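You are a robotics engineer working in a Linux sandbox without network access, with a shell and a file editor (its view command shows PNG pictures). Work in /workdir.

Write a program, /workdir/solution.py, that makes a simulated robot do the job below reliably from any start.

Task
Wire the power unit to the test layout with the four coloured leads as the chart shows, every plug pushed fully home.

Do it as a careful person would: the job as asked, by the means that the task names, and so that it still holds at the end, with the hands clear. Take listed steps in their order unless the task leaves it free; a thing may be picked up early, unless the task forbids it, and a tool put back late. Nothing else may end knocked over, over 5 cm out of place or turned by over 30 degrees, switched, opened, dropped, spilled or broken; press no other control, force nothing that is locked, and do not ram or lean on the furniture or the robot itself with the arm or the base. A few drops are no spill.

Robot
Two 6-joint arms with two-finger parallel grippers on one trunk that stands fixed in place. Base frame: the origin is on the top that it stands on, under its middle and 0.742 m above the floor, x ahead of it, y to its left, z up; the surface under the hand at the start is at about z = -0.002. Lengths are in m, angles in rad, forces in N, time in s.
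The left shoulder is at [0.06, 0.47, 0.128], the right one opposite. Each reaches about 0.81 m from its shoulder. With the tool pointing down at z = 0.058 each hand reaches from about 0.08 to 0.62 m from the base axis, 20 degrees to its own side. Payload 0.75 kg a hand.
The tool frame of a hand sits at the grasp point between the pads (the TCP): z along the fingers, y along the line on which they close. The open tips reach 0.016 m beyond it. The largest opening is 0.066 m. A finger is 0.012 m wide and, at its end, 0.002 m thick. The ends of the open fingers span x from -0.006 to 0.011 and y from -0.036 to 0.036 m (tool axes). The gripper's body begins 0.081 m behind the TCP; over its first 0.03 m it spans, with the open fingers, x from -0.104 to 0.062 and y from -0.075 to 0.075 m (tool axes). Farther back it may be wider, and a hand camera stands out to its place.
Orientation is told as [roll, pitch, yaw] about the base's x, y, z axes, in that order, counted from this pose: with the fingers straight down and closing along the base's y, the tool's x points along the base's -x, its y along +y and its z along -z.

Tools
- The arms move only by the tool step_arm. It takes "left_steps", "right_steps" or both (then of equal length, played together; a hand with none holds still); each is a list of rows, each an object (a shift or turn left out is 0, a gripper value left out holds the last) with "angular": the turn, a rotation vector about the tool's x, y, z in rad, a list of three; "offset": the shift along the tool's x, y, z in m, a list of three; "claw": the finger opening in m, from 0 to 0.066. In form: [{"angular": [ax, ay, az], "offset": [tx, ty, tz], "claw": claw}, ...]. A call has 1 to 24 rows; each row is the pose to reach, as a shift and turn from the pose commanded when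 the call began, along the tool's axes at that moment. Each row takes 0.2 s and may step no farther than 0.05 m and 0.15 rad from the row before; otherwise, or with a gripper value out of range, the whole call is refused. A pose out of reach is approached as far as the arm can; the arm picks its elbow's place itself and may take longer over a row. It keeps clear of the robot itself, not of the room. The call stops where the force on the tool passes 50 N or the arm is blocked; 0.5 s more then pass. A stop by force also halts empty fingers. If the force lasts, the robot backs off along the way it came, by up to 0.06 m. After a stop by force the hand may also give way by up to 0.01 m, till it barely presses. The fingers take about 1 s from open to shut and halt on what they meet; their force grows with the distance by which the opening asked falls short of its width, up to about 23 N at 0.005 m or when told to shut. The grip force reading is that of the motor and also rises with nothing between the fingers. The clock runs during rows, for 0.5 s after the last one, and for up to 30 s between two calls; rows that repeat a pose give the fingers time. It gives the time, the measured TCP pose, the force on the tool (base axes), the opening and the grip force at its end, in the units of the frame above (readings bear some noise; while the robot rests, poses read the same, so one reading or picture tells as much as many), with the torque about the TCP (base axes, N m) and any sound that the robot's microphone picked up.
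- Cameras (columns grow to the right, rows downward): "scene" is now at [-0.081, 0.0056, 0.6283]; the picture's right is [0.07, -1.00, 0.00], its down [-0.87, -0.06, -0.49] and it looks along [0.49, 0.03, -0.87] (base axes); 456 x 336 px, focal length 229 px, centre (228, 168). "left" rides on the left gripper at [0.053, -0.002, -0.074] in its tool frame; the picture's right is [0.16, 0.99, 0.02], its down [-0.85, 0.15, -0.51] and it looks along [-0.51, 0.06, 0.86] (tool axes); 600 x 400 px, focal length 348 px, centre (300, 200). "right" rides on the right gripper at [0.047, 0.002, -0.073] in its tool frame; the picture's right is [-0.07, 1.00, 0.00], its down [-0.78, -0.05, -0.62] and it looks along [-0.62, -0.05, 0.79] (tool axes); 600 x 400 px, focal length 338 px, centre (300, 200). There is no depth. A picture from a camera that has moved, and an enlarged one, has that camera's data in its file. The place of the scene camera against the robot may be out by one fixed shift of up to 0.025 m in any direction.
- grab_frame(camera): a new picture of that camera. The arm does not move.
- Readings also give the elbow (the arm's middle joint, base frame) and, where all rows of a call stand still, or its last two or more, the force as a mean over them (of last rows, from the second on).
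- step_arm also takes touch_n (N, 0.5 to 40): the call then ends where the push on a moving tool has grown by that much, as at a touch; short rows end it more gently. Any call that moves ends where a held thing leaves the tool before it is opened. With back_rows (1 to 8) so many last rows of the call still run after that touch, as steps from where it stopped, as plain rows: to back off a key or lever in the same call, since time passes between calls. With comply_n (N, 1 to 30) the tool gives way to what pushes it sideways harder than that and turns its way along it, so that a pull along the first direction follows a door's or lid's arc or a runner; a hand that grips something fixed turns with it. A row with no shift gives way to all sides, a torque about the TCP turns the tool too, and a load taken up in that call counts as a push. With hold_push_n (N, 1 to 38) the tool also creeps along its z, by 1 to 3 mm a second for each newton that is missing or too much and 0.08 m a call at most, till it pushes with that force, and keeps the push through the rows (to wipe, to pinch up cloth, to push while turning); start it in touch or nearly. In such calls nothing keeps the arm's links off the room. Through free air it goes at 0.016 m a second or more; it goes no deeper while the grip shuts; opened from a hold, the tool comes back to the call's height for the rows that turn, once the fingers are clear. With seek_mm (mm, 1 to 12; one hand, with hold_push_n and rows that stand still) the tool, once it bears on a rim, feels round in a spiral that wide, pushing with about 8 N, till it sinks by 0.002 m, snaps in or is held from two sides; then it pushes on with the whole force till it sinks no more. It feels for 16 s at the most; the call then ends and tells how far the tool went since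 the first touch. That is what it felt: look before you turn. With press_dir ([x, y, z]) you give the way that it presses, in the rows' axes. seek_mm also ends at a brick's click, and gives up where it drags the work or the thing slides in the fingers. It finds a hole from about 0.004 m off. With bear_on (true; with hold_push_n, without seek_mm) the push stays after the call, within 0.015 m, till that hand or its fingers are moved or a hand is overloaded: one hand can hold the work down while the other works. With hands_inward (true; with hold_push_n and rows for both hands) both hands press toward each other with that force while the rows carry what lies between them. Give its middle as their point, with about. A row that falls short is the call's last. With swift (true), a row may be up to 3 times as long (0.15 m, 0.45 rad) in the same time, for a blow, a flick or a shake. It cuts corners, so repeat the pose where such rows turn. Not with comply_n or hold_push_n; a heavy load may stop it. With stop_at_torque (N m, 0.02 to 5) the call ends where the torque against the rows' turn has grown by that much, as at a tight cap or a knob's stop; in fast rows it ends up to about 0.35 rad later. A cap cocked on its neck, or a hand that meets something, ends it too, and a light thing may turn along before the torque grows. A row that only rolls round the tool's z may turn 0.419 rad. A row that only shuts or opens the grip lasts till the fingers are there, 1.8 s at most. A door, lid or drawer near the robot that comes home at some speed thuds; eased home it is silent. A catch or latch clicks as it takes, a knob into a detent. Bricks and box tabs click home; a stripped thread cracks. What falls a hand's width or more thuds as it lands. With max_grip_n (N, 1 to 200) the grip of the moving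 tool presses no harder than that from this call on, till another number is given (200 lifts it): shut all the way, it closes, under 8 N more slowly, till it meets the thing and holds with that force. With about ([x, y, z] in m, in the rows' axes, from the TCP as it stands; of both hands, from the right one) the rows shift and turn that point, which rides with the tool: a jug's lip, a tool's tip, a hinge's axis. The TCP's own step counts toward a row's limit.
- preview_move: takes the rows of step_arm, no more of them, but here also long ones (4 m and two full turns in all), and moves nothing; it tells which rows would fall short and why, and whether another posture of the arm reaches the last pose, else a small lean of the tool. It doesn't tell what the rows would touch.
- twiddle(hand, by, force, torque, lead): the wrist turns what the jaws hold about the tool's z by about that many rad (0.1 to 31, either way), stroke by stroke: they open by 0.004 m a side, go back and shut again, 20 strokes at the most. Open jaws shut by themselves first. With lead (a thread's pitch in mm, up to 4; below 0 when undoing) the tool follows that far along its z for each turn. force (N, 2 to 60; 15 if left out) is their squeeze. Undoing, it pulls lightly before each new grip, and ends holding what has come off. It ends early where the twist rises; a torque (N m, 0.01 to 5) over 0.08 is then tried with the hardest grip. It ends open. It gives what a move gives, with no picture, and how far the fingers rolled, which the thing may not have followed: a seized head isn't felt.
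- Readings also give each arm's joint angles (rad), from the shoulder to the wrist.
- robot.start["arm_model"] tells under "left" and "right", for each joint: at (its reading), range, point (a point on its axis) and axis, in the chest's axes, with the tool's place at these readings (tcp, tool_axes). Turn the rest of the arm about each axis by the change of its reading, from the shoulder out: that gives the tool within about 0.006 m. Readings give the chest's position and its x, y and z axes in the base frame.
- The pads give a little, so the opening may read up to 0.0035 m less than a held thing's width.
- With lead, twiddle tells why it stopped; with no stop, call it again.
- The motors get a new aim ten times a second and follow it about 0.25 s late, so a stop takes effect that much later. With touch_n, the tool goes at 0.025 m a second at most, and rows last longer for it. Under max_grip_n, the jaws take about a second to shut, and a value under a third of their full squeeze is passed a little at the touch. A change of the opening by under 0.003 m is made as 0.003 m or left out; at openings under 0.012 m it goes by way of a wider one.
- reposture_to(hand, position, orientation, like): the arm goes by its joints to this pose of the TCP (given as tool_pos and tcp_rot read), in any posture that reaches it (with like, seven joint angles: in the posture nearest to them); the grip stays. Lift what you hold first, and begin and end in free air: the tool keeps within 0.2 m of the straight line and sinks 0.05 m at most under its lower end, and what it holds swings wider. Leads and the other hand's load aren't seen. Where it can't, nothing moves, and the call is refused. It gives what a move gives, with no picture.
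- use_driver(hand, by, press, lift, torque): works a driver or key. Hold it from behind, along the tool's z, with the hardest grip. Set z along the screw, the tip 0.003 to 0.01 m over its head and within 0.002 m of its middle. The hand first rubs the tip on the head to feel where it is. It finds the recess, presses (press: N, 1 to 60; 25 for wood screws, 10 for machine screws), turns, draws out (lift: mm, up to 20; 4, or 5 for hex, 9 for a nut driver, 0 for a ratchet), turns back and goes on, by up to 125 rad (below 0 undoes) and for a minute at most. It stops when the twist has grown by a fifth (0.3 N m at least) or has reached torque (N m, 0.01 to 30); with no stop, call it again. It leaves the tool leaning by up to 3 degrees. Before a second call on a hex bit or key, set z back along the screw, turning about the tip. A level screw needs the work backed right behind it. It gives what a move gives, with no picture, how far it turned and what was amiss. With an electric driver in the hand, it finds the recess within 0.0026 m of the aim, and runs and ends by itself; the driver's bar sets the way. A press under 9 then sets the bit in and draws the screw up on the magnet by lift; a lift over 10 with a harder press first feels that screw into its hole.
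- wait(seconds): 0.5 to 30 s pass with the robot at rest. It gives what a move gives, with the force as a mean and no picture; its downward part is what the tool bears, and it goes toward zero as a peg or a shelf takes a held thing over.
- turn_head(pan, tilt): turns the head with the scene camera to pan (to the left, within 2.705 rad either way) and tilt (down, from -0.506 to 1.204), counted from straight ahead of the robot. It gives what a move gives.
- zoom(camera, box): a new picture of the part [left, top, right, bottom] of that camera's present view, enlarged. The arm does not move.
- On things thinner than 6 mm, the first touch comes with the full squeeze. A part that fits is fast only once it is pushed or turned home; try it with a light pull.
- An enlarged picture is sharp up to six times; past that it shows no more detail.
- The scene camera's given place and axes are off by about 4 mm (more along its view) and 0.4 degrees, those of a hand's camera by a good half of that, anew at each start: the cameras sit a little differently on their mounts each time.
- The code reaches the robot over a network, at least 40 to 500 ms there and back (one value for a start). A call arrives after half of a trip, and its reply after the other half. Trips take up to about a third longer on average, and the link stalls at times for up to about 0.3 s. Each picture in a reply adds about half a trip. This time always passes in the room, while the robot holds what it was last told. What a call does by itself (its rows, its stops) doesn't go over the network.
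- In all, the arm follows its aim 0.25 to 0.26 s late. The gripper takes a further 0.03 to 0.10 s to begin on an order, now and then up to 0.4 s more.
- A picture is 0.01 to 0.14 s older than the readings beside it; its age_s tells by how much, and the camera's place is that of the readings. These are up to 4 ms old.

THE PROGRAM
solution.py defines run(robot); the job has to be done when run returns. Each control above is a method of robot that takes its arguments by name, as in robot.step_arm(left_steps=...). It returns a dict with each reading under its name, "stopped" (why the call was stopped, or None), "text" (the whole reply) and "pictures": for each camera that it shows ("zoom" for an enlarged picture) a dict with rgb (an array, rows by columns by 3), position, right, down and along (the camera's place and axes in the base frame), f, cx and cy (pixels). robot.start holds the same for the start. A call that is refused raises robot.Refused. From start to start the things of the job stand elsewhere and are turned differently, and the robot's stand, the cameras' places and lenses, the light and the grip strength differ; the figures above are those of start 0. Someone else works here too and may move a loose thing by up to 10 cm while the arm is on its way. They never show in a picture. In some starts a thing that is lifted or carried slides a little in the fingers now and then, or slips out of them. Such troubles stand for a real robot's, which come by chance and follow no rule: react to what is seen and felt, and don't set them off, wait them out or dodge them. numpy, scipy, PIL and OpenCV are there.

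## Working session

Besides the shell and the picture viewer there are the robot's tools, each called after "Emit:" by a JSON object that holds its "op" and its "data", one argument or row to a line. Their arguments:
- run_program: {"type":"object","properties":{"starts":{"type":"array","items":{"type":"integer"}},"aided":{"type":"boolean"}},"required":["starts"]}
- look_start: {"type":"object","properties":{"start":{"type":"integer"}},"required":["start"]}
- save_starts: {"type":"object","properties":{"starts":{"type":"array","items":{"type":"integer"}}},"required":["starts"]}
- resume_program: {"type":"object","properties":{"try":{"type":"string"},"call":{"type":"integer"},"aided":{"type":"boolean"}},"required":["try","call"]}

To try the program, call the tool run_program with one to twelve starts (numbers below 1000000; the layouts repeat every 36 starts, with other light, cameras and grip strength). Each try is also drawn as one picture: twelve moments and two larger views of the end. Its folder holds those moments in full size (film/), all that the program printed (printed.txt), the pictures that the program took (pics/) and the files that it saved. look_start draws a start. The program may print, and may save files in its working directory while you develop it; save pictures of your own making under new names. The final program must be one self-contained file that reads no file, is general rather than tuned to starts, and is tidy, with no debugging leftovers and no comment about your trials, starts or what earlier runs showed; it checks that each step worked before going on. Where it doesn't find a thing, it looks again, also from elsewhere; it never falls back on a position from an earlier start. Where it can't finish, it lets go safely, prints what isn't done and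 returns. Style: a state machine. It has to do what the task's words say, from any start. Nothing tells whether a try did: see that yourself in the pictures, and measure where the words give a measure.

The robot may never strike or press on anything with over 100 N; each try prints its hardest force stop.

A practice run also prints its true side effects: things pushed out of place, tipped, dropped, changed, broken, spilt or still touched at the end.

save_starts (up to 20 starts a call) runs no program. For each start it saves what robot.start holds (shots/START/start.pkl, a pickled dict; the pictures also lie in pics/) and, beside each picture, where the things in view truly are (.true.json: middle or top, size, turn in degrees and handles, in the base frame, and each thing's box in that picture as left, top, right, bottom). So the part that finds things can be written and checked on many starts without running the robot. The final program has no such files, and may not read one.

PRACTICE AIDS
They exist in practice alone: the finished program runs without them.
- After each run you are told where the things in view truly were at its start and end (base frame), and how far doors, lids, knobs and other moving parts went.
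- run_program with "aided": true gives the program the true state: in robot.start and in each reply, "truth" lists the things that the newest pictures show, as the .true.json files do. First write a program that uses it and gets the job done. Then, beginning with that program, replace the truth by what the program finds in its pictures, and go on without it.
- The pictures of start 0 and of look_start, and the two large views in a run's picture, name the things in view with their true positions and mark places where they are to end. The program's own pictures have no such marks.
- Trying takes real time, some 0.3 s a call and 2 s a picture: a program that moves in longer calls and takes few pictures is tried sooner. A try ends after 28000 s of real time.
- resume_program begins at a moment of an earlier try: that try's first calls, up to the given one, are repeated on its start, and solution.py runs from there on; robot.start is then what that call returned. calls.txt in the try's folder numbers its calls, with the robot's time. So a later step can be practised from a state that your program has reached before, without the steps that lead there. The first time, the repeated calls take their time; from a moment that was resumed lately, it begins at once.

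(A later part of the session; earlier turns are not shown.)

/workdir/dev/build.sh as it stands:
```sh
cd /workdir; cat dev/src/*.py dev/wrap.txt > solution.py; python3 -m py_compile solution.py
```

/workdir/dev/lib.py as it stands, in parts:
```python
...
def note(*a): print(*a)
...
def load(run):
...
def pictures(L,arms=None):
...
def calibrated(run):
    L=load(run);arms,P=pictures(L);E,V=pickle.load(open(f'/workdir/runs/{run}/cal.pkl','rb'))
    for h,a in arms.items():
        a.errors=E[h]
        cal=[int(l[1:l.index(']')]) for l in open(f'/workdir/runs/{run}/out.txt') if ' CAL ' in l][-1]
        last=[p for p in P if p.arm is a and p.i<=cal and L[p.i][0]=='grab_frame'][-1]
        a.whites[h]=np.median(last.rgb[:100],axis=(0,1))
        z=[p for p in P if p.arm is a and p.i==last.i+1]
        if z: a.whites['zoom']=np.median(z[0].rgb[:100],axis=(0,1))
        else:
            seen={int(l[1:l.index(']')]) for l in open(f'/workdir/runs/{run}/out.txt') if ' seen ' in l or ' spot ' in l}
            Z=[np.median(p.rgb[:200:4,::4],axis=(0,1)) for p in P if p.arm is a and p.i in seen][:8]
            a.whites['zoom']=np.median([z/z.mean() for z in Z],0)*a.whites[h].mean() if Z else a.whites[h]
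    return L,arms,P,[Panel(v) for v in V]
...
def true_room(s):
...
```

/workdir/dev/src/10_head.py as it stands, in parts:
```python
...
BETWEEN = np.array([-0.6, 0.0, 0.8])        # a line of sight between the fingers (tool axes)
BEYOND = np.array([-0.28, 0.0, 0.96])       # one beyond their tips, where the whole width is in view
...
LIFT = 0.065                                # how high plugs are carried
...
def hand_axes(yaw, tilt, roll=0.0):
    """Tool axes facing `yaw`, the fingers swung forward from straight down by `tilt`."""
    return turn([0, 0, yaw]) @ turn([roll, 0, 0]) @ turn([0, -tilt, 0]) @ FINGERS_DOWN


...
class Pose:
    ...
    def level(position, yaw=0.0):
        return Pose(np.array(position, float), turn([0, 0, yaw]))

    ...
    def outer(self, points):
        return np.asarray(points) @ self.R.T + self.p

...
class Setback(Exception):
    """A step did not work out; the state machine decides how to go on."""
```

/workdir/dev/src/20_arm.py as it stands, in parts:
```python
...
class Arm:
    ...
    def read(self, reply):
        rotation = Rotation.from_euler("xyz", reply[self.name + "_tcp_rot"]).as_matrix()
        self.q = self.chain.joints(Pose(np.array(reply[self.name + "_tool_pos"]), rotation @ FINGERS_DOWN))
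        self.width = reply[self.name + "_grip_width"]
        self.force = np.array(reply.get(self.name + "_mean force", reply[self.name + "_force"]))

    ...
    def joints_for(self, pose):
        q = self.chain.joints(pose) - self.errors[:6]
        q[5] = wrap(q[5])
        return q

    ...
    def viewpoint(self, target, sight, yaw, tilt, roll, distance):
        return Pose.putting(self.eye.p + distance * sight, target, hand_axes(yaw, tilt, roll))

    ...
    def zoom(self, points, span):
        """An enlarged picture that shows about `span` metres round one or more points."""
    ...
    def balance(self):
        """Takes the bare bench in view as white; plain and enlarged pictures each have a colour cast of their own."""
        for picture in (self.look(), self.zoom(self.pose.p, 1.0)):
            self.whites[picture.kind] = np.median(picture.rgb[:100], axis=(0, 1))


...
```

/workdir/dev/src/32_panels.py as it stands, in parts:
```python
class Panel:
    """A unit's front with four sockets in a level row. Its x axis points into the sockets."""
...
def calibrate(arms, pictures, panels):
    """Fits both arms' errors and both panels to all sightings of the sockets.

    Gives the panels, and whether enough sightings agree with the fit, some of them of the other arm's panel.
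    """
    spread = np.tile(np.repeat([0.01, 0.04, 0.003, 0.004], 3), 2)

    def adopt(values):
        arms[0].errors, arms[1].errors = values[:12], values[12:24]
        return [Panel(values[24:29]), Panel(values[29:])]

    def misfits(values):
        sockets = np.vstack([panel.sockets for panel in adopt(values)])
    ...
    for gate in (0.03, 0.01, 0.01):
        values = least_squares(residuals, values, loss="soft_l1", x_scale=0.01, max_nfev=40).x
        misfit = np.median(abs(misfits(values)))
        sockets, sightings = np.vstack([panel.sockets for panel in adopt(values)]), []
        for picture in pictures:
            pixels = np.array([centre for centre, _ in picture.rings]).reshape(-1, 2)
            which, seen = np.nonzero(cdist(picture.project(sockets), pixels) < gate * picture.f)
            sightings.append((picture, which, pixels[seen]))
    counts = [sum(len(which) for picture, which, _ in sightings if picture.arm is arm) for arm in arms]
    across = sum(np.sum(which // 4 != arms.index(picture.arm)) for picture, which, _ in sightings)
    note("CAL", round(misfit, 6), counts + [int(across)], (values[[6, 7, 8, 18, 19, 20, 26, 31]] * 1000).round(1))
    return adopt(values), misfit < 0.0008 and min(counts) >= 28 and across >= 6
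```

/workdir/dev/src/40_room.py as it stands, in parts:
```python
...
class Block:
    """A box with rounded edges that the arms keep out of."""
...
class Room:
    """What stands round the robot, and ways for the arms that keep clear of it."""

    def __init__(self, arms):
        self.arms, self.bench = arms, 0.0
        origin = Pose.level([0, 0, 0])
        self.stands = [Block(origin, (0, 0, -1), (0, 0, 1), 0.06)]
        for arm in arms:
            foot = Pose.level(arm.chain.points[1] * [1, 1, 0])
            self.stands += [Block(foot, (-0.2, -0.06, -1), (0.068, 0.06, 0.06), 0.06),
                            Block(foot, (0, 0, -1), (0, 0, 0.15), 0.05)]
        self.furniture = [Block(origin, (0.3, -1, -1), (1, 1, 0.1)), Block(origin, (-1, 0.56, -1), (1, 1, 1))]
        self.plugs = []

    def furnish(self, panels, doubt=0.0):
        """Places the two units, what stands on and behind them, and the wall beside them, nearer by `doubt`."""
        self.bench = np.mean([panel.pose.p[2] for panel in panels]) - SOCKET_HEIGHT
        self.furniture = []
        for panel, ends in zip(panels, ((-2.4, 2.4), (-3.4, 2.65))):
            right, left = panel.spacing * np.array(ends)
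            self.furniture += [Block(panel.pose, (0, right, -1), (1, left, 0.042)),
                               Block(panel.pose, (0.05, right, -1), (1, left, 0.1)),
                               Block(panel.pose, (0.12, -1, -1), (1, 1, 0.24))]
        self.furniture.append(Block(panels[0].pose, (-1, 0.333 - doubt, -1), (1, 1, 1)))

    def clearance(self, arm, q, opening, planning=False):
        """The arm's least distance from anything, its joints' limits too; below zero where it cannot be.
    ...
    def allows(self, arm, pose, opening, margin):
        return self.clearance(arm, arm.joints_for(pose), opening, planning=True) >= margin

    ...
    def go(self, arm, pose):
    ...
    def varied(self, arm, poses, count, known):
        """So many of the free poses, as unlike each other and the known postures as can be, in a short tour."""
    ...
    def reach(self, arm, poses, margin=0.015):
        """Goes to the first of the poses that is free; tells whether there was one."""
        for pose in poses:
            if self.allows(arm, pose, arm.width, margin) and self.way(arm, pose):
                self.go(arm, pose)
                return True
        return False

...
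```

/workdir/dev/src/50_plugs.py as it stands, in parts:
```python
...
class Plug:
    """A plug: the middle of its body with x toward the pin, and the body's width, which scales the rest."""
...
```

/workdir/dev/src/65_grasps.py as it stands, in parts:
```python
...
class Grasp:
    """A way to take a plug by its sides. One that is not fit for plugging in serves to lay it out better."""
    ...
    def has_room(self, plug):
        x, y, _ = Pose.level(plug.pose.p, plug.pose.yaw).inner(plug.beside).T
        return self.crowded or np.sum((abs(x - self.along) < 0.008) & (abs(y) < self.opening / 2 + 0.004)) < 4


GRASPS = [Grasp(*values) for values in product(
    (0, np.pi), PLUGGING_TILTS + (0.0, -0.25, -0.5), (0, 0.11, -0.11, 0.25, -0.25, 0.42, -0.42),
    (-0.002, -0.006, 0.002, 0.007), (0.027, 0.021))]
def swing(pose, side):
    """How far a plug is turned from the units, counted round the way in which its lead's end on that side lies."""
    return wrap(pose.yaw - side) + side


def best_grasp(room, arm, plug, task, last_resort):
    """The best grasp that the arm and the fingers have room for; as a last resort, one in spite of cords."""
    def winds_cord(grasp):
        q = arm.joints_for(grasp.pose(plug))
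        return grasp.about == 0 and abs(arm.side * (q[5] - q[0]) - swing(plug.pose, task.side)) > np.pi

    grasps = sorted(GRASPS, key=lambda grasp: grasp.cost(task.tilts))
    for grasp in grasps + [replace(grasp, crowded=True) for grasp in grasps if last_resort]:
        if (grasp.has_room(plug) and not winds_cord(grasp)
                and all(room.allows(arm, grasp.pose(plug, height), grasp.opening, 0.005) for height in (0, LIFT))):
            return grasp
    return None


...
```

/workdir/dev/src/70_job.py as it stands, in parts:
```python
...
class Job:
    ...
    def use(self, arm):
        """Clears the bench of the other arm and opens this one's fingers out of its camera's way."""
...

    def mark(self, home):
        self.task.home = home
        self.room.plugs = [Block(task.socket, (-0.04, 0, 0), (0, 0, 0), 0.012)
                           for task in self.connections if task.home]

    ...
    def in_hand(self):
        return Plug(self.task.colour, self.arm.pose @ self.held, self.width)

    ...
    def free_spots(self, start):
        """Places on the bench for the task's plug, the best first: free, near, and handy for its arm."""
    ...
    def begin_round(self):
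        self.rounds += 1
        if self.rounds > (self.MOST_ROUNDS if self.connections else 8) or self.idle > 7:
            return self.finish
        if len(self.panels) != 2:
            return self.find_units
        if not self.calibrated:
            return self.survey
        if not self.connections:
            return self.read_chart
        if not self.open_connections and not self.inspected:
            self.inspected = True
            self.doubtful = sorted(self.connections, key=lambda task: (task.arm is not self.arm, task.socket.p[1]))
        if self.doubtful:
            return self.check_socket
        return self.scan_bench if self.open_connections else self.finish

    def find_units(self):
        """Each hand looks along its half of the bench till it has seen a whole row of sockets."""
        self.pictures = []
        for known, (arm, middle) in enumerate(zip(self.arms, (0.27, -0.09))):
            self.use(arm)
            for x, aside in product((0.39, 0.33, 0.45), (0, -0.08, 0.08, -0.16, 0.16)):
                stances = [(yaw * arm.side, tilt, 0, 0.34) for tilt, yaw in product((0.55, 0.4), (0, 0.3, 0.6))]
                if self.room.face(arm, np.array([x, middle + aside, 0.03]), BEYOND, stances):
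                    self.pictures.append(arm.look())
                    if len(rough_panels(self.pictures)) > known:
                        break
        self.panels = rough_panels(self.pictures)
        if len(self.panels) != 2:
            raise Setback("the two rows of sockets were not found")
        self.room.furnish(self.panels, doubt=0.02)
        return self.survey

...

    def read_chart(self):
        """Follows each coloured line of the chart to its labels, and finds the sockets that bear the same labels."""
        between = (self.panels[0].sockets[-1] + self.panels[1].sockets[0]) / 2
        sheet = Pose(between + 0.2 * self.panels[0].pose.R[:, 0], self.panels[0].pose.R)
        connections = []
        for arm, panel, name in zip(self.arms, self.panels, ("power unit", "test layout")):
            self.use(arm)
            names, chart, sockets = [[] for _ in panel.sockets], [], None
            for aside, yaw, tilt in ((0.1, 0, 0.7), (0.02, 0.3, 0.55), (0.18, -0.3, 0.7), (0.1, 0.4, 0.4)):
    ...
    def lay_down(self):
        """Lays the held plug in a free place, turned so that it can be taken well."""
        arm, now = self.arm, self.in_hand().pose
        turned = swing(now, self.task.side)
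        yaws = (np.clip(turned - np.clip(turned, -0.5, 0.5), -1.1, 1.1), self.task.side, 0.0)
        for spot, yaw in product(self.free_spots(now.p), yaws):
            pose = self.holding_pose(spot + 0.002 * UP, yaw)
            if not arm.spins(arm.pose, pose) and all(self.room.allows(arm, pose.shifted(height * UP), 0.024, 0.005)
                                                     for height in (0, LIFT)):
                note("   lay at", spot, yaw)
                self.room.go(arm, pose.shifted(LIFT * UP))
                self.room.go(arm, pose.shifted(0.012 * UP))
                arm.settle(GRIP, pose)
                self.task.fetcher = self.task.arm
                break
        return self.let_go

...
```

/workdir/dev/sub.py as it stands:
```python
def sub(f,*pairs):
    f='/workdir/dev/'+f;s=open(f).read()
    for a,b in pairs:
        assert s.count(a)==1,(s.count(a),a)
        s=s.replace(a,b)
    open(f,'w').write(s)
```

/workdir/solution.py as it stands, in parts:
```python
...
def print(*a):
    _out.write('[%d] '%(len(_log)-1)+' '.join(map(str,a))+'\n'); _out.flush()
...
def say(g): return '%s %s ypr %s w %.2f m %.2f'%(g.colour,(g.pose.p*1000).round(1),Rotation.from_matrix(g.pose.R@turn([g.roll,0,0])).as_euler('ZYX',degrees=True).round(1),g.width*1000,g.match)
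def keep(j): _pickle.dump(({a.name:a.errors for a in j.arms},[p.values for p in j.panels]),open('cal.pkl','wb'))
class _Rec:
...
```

```bash
cd /workdir/dev; cat > e1.py <<'E'
from sub import sub
sub('src/32_panels.py',
('''    Gives the panels, and whether enough sightings agree with the fit, some of them of the other arm's panel.
''','''    Gives the panels, and a table by arm and panel of how many sightings bear the fit out.
'''),
('''    counts = [sum(len(which) for picture, which, _ in sightings if picture.arm is arm) for arm in arms]
    across = sum(np.sum(which // 4 != arms.index(picture.arm)) for picture, which, _ in sightings)
    note("CAL", round(misfit, 6), counts + [int(across)], (values[[6, 7, 8, 18, 19, 20, 26, 31]] * 1000).round(1))
    return adopt(values), misfit < 0.0008 and min(counts) >= 28 and across >= 6
''','''    counts = np.zeros((2, 2), int)
    for picture, which, _ in sightings if misfit < 0.0008 else []:
        counts[arms.index(picture.arm)] += np.bincount(which // 4, minlength=2)
    note("CAL", round(misfit, 6), counts.ravel(), (values[[6, 7, 8, 18, 19, 20, 26, 31]] * 1000).round(1), values[24:])
    return adopt(values), counts
'''))
sub('src/40_room.py',
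('''    """What stands round the robot, and ways for the arms that keep clear of it."""
''','''    """What stands round the robot, and ways for the arms that keep clear of it."""

    BESIDE_SHOULDER = Block(Pose.level([0, 0, 0]), (-1, 0.545, -1), (1, 1, 1))
'''),
('''        self.furniture = [Block(origin, (0.3, -1, -1), (1, 1, 0.1)), Block(origin, (-1, 0.56, -1), (1, 1, 1))]
''','''        self.furniture = [Block(origin, (0.3, -1, -1), (1, 1, 0.1)), self.BESIDE_SHOULDER]
'''),
('''        """Places the two units, what stands on and behind them, and the wall beside them, nearer by `doubt`."""
''','''        """Places the two units, what stands on and behind them, and, unless their places are in doubt, the wall."""
'''),
('''            self.furniture += [Block(panel.pose, (0, right, -1), (1, left, 0.042)),
                               Block(panel.pose, (0.05, right, -1), (1, left, 0.1)),
                               Block(panel.pose, (0.12, -1, -1), (1, 1, 0.24))]
        self.furniture.append(Block(panels[0].pose, (-1, 0.333 - doubt, -1), (1, 1, 1)))
''','''            self.furniture += [Block(panel.pose, (0, right, -1), (1, left, 0.042), doubt),
                               Block(panel.pose, (0.05, right, -1), (1, left, 0.1), doubt),
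                               Block(panel.pose, (0.12, -1, -1), (1, 1, 0.24), doubt)]
        self.furniture.append(self.BESIDE_SHOULDER if doubt else Block(panels[0].pose, (-1, 0.333, -1), (1, 1, 1)))
'''))
s=open('src/70_job.py').read()
a=s.index('        self.room.furnish(self.panels, doubt=0.02)');b=s.index('    def read_chart(self):')
s=s[:a]+'''        return self.locate_units

    def locate_units(self):
        """Wide views from afar place the units well enough for the hands to go near them."""
        self.room.furnish(self.panels, doubt=0.02)
        for arm, panel in zip(self.arms[::-1], self.panels[::-1]):
            arm.errors = np.zeros(12)
            self.use(arm)
            self.view_sockets(panel, 5, (-0.8, -0.4, 0, 0.4, 0.8), (0.29, 0.33, 0.37), 0.2)
        panels, sightings = calibrate(self.arms, self.pictures, self.panels)
        if sightings.diagonal().min() < 14:
            raise Setback("the wide views of the sockets do not agree yet")
        self.panels = panels
        self.room.furnish(panels)
        return self.survey

    def survey(self):
        """Close views of the sockets, some by the other arm, tell the arms' errors and the sockets' exact places."""
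        for arm, own, other in zip(self.arms, self.panels, self.panels[::-1]):
            self.use(arm)
            self.view_sockets(own, 8, (-0.8, -0.4, 0, 0.4, 0.8), (0.22, 0.29, 0.37), 0.06)
            self.view_sockets(other, 2, np.array([-0.3, -0.6, -0.9]) * arm.side, [0.36], 0.06)
        panels, sightings = calibrate(self.arms, self.pictures, self.panels)
        if sightings.diagonal().min() < 32 or sightings[0, 1] + sightings[1, 0] < 6:
            raise Setback("the close views of the sockets do not agree yet")
        self.panels = panels
        self.room.furnish(panels)
        self.heights = [self.room.bench]
        return self.balance_colours

    def balance_colours(self):
        for arm in self.arms[::-1]:
            self.use(arm)
            self.room.go(arm, Pose(np.array([0.24, 0.14 * arm.side, 0.2]), hand_axes(0, -0.1)))
            arm.balance()
        self.calibrated = True
        keep(self)
        return self.read_chart

'''+s[b:]
open('src/70_job.py','w').write(s)
sub('src/70_job.py',
('''            return self.survey
        if not self.connections:''','''            return self.locate_units
        if not self.connections:'''),
('''    def mark(self, home):''','''    def view_sockets(self, panel, count, yaws, distances, span):
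        """Takes so many pictures of a panel's sockets, in postures unlike each other and those used before."""
        arm = self.arm
        views = [arm.viewpoint(panel.pose.p, sight, panel.pose.yaw + yaw, slant - lean, roll, distance)
                 for (sight, lean), slant, roll, yaw, distance in product(
                     ((BETWEEN, 0.64), (BEYOND, 0.28)), (0.65, 0.85, 1.05), (-0.3, 0, 0.3), yaws, distances)]
        for pose in self.room.varied(arm, views, count, [seen.q for seen in self.pictures if seen.arm is arm]):
            if self.room.reach(arm, [pose]):
                self.pictures.append(arm.zoom(panel.sockets, span))

    def mark(self, home):'''),
('''        """Lays the held plug in a free place, turned so that it can be taken well."""
        arm, now = self.arm, self.in_hand().pose
        turned = swing(now, self.task.side)
        yaws = (np.clip(turned - np.clip(turned, -0.5, 0.5), -1.1, 1.1), self.task.side, 0.0)
        for spot, yaw in product(self.free_spots(now.p), yaws):
''','''        """Lays the held plug in a free place, turned so that it can be taken well.

        The stiff cord may swing it back into line, so a second time it goes where that would do no harm.
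        """
        def awkward(spot):
            x, y, _ = spot - now.outer([-0.12, 0, 0])
            plug = Plug(task.colour, Pose.level(spot, np.arctan2(y, x) + 0.2 * task.side), self.width)
            return not Grasp().suits(self.room, task.arm, plug, task.side)

        arm, task, now = self.arm, self.task, self.in_hand().pose
        turned, spots = swing(now, task.side), self.free_spots(now.p)
        yaws = (np.clip(turned - np.clip(turned, -0.5, 0.5), -1.1, 1.1), task.side, 0.0)
        for spot, yaw in product(sorted(spots, key=awkward) if task.attempts > 1 else spots, yaws):
'''),
('''                self.task.fetcher = self.task.arm
''','''                task.fetcher = task.arm
'''))
sub('src/65_grasps.py',
('''
GRASPS = [Grasp''','''    def suits(self, room, arm, plug, side):
        """Whether an arm can make this grasp, and then turn the plug to the units without looping its cord."""
        q = arm.joints_for(self.pose(plug))
        return ((self.about != 0 or abs(arm.side * (q[5] - q[0]) - swing(plug.pose, side)) < np.pi)
                and all(room.allows(arm, self.pose(plug, height), self.opening, 0.005) for height in (0, LIFT)))


GRASPS = [Grasp'''),
('''    def winds_cord(grasp):
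        q = arm.joints_for(grasp.pose(plug))
        return grasp.about == 0 and abs(arm.side * (q[5] - q[0]) - swing(plug.pose, task.side)) > np.pi

''',''),
('''        if (grasp.has_room(plug) and not winds_cord(grasp)
                and all(room.allows(arm, grasp.pose(plug, height), grasp.opening, 0.005) for height in (0, LIFT))):
''','''        if grasp.has_room(plug) and grasp.suits(room, arm, plug, task.side):
'''))
sub('wrap.txt',("[p.values for p in j.panels]),open('cal.pkl','wb'))","[p.values for p in j.panels]),open('cal.pkl','wb'));_pickle.dump({a.name:a.whites for a in j.arms},open('whites.pkl','wb'))"))
sub('lib.py',('''        a.errors=E[h]
''','''        a.errors=E[h]
        if os.path.exists(f'/workdir/runs/{run}/whites.pkl'):
            a.whites=pickle.load(open(f'/workdir/runs/{run}/whites.pkl','rb'))[h];continue
'''))
E
python3 e1.py; sed -n 28,62p src/65_grasps.py; sh build.sh
cat > a_tmp.py <<'E'
from lib import *
# how many free views under rough errors in every layout
rng=np.random.default_rng(0)
import time
for s in range(36):
    if s==3: continue
    arms,panels,room=true_room(s);out=[]
    for k in range(3):
        rough=[Panel(p.values+np.array([-0.05 if k==0 else rng.normal(0,.025),rng.normal(0,.025),0.03 if k==0 else rng.normal(0,.015),rng.choice([-0.14,0.14]) if k<2 else 0,0])) for p in panels]
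        room.furnish(rough,0.02)
        for arm,panel in zip(arms,rough):
            views=[arm.viewpoint(panel.pose.p, sight, panel.pose.yaw + yaw, slant - lean, roll, distance) for (sight, lean), slant, roll, yaw, distance in product(((BETWEEN, 0.64), (BEYOND, 0.28)), (0.65, 0.85, 1.05), (-0.3, 0, 0.3), (-0.8, -0.4, 0, 0.4, 0.8), (0.29,0.33,0.37))]
            out.append((sum(room.allows(arm,v,0.066,0.025) for v in views),round(1000*room.clearance(arm,arm.joints_for(arm.parked),0.066,True))))
    print(s,panels[0].pose.p[:2].round(2),' '.join('%d/%d'%o for o in out))
E
python3 a_tmp.py
```

```text
    def has_room(self, plug):
        x, y, _ = Pose.level(plug.pose.p, plug.pose.yaw).inner(plug.beside).T
        return self.crowded or np.sum((abs(x - self.along) < 0.008) & (abs(y) < self.opening / 2 + 0.004)) < 4

    def suits(self, room, arm, plug, side):
        """Whether an arm can make this grasp, and then turn the plug to the units without looping its cord."""
        q = arm.joints_for(self.pose(plug))
        return ((self.about != 0 or abs(arm.side * (q[5] - q[0]) - swing(plug.pose, side)) < np.pi)
                and all(room.allows(arm, self.pose(plug, height), self.opening, 0.005) for height in (0, LIFT)))


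GRASPS = [Grasp(*values) for values in product(
    (0, np.pi), PLUGGING_TILTS + (0.0, -0.25, -0.5), (0, 0.11, -0.11, 0.25, -0.25, 0.42, -0.42),
    (-0.002, -0.006, 0.002, 0.007), (0.027, 0.021))]


def swing(pose, side):
    """How far a plug is turned from the units, counted round the way in which its lead's end on that side lies."""
    return wrap(pose.yaw - side) + side


def best_grasp(room, arm, plug, task, last_resort):
    """The best grasp that the arm and the fingers have room for; as a last resort, one in spite of cords."""
    grasps = sorted(GRASPS, key=lambda grasp: grasp.cost(task.tilts))
    for grasp in grasps + [replace(grasp, crowded=True) for grasp in grasps if last_resort]:
        if grasp.has_room(plug) and grasp.suits(room, arm, plug, task.side):
            return grasp
    return None


def plugging_tilts(room, arm, socket):
    """The tilts of the fingers with which an arm can serve a socket, with something to spare."""
    def works(tilt, place):
        return room.allows(arm, Pose.putting(GRIP, socket.outer(place), hand_axes(socket.yaw, tilt)), 0.012, 0.001)
0 [0.35 0.26] 46/-15 125/13 66/18 219/124 67/26 200/79
1 [0.32 0.28] 19/-28 118/-28 39/-20 151/6 48/9 174/54
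2 [0.42 0.27] 61/8 188/70 56/26 204/60 63/26 173/75
4 [0.36 0.3 ] 17/-30 154/8 65/25 166/81 54/26 144/92
5 [0.4  0.27] 41/9 115/23 71/26 167/85 83/26 163/36
6 [0.39 0.32] 15/-15 104/-32 37/26 124/-26 26/26 119/37
7 [0.43 0.26] 42/24 171/-28 61/26 145/24 60/26 197/74
8 [0.41 0.28] 30/17 113/-31 53/26 133/36 65/26 162/42
9 [0.4  0.27] 48/-5 180/33 61/26 180/101 40/26 168/32
10 [0.39 0.28] 46/23 155/21 48/26 190/20 63/26 197/78
11 [0.37 0.33] 35/-32 159/72 17/-7 133/37 51/26 163/107
12 [0.35 0.31] 37/-29 151/31 58/26 129/28 34/26 165/55
13 [0.4  0.28] 33/26 147/-14 98/26 194/93 48/26 181/64
14 [0.39 0.3 ] 30/26 84/-29 51/26 161/22 19/26 118/8
15 [0.4  0.28] 27/3 101/-33 43/16 114/-22 51/26 182/13
16 [0.38 0.28] 36/-21 101/3 47/26 159/50 46/26 100/-5
17 [0.36 0.28] 48/-28 205/107 92/26 186/95 70/26 165/124
18 [0.38 0.34] 13/-21 109/-33 22/26 116/-14 49/26 144/77
19 [0.37 0.31] 36/21 100/-27 19/26 120/-25 34/26 136/26
20 [0.34 0.31] 31/-33 126/29 24/26 93/-26 47/26 145/47
21 [0.38 0.28] 32/26 132/-29 66/26 146/37 70/26 157/63
22 [0.4  0.31] 41/4 121/37 55/26 173/89 51/26 174/42
23 [0.41 0.27] 40/5 131/-32 52/26 194/19 69/26 164/72
24 [0.4  0.33] 15/26 58/-33 17/26 102/-28 28/26 102/6
25 [0.43 0.28] 45/19 169/-29 85/26 162/65 59/26 159/61
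26 [0.39 0.38] 35/-8 138/66 55/26 167/150 12/26 99/50
27 [0.33 0.39] 17/-32 64/27 41/1 82/80 17/11 54/23
28 [0.43 0.19] 41/19 191/-33 117/26 190/40 73/26 232/72
29 [0.4  0.24] 40/7 146/18 48/26 183/-24 53/26 157/-7
30 [0.41 0.27] 41/8 172/26 84/26 146/13 55/26 223/55
31 [0.37 0.35] 23/-33 116/38 24/26 78/3 24/26 104/54
32 [0.35 0.2 ] 20/-28 143/-28 39/26 126/-24 46/26 169/-8
33 [0.38 0.34] 17/-19 103/-29 18/26 142/-28 49/26 130/77
34 [0.34 0.27] 12/-4 73/-29 41/26 133/-24 32/16 113/-15
35 [0.34 0.27] 32/-1 138/10 60/1 179/92 73/26 209/130
```

```bash
cd /workdir/dev; cat > e1.py <<'E'
from sub import sub
sub('src/40_room.py',
('''

    BESIDE_SHOULDER = Block(Pose.level([0, 0, 0]), (-1, 0.545, -1), (1, 1, 1))
''','''
'''),
('''        self.furniture = [Block(origin, (0.3, -1, -1), (1, 1, 0.1)), self.BESIDE_SHOULDER]
''','''        # Till the units have been found, the arms keep out of all the space where they and the wall may stand.
        self.furniture = [Block(origin, (0.3, -1, -1), (1, 1, 0.1)), Block(origin, (0.43, -1, -1), (1, 1, 0.28)),
                          Block(origin, (-1, 0.545, -1), (1, 1, 1))]
'''),
('''    def furnish(self, panels, doubt=0.0):
        """Places the two units, what stands on and behind them, and, unless their places are in doubt, the wall."""
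''','''    def furnish(self, panels):
        """Places the two units, what stands on and behind them, and the wall beside them."""
'''),
('''            self.furniture += [Block(panel.pose, (0, right, -1), (1, left, 0.042), doubt),
                               Block(panel.pose, (0.05, right, -1), (1, left, 0.1), doubt),
                               Block(panel.pose, (0.12, -1, -1), (1, 1, 0.24), doubt)]
        self.furniture.append(self.BESIDE_SHOULDER if doubt else Block(panels[0].pose, (-1, 0.333, -1), (1, 1, 1)))
''','''            self.furniture += [Block(panel.pose, (0, right, -1), (1, left, 0.042)),
                               Block(panel.pose, (0.05, right, -1), (1, left, 0.1)),
                               Block(panel.pose, (0.12, -1, -1), (1, 1, 0.24))]
        self.furniture.append(Block(panels[0].pose, (-1, 0.333, -1), (1, 1, 1)))
'''))
sub('src/70_job.py',('''        self.room.furnish(self.panels, doubt=0.02)
        for arm, panel in zip(self.arms[::-1], self.panels[::-1]):
            arm.errors = np.zeros(12)
''','''        self.arms[0].errors, self.arms[1].errors = np.zeros((2, 12))
        for arm, panel in zip(self.arms[::-1], self.panels[::-1]):
'''))
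E
python3 e1.py; sh build.sh
cat > a_tmp.py <<'E'
from lib import *
rng=np.random.default_rng(0)
for s in range(36):
    if s==3: continue
    arms,panels,room=true_room(s);out=[];r0=Room(arms)
    for k in range(3):
        rough=[Panel(p.values+np.array([[-0.05,0.05,0][k],rng.normal(0,.025),[0.03,-0.03,0][k],rng.choice([-0.14,0.14]) if k<2 else 0,0])) for p in panels]
        for arm,panel in zip(arms,rough):
            views=[arm.viewpoint(panel.pose.p, sight, panel.pose.yaw + yaw, slant - lean, roll, distance) for (sight, lean), slant, roll, yaw, distance in product(((BETWEEN, 0.64), (BEYOND, 0.28)), (0.65, 0.85, 1.05), (-0.3, 0, 0.3), (-0.8, -0.4, 0, 0.4, 0.8), (0.29,0.33,0.37))]
            ok=[v for v in views if r0.allows(arm,v,0.066,0.025)]
            out.append((len(ok),round(1000*min([room.clearance(arm,arm.joints_for(v),0.066,True) for v in ok],default=9))))
    ac=[]
    for arm,panel in zip(arms,panels[::-1]):
        views=[arm.viewpoint(panel.pose.p, sight, panel.pose.yaw + yaw*arm.side, slant - lean, roll, distance) for (sight, lean), slant, roll, yaw, distance in product(((BETWEEN, 0.64), (BEYOND, 0.28)), (0.65, 0.85, 1.05), (-0.3, 0, 0.3), (-0.3, -0.6, -0.9), (0.36,))]
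        ac.append(sum(room.allows(arm,v,0.066,0.025) for v in views))
    print(s,' '.join('%d/%d'%o for o in out),ac,[round(1000*r0.clearance(arm,arm.joints_for(arm.parked),0.066,True)) for arm in arms] if s==0 else '')
E
python3 a_tmp.py
```

```text
0 46/25 125/26 44/31 150/26 50/29 161/25 [np.int64(24), np.int64(10)] [26, 41]
1 35/26 146/26 48/28 164/25 55/25 162/25 [np.int64(23), np.int64(8)] 
2 43/26 177/27 21/59 77/30 63/26 162/26 [np.int64(37), np.int64(10)] 
4 43/26 143/26 40/27 92/26 61/26 163/26 [np.int64(36), np.int64(9)] 
5 48/26 132/26 26/52 137/31 46/25 132/26 [np.int64(37), np.int64(9)] 
6 25/27 61/27 22/52 121/27 23/39 104/27 [np.int64(40), np.int64(6)] 
7 24/27 164/27 43/38 110/27 66/29 166/27 [np.int64(38), np.int64(11)] 
8 44/31 155/27 36/50 139/26 42/28 157/25 [np.int64(39), np.int64(8)] 
9 49/26 138/25 28/65 141/27 47/30 158/26 [np.int64(39), np.int64(9)] 
10 24/30 138/25 52/26 107/26 47/27 141/25 [np.int64(39), np.int64(8)] 
11 16/31 153/25 49/34 94/32 40/30 132/27 [np.int64(40), np.int64(6)] 
12 35/26 126/26 16/54 148/26 42/30 129/25 [np.int64(33), np.int64(6)] 
13 38/30 193/26 45/26 90/26 55/25 176/27 [np.int64(39), np.int64(9)] 
14 16/31 135/25 25/60 140/25 45/26 136/26 [np.int64(37), np.int64(7)] 
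15 22/30 114/27 33/29 146/28 46/30 127/26 [np.int64(37), np.int64(7)] 
16 14/28 112/29 40/26 163/29 45/31 131/26 [np.int64(32), np.int64(7)] 
17 51/27 192/26 44/30 84/33 63/25 152/26 [np.int64(30), np.int64(13)] 
18 12/28 144/25 23/57 95/25 31/29 118/27 [np.int64(40), np.int64(2)] 
19 37/27 118/26 33/38 113/26 47/25 133/27 [np.int64(37), np.int64(7)] 
20 32/28 124/25 45/33 132/29 47/25 172/25 [np.int64(35), np.int64(5)] 
21 42/26 159/26 50/39 133/27 47/28 184/26 [np.int64(33), np.int64(9)] 
22 36/36 80/25 23/69 112/25 40/27 143/27 [np.int64(40), np.int64(8)] 
23 60/27 192/29 31/37 126/26 45/28 170/25 [np.int64(39), np.int64(9)] 
24 42/26 110/27 18/51 138/26 46/29 137/27 [np.int64(40), np.int64(2)] 
25 27/30 137/25 18/68 106/32 44/32 157/26 [np.int64(40), np.int64(8)] 
26 41/27 138/25 6/98 75/26 22/37 136/26 [np.int64(47), np.int64(2)] 
27 5/25 38/26 8/62 81/26 20/26 80/26 [np.int64(39), np.int64(2)] 
28 58/27 195/26 36/34 144/29 80/25 198/27 [np.int64(27), np.int64(22)] 
29 33/26 132/26 51/29 180/29 54/28 197/25 [np.int64(33), np.int64(10)] 
30 42/28 144/28 35/30 136/29 74/30 185/25 [np.int64(38), np.int64(8)] 
31 18/39 100/26 28/31 118/26 38/35 92/25 [np.int64(40), np.int64(2)] 
32 21/25 128/25 72/25 195/21 46/30 163/27 [np.int64(19), np.int64(15)] 
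33 36/29 135/26 21/54 104/25 43/31 137/26 [np.int64(40), np.int64(4)] 
34 22/26 130/25 45/28 177/26 22/35 121/25 [np.int64(25), np.int64(6)] 
35 30/27 188/26 64/27 113/28 65/26 158/27 [np.int64(28), np.int64(12)] 
```

```bash
cd /workdir/dev; python3 -c "
from sub import sub
sub('src/70_job.py',('arm.side, [0.36], 0.06)','arm.side, (0.36, 0.41), 0.06)'))"; sh build.sh
```

```text
(no output)
```

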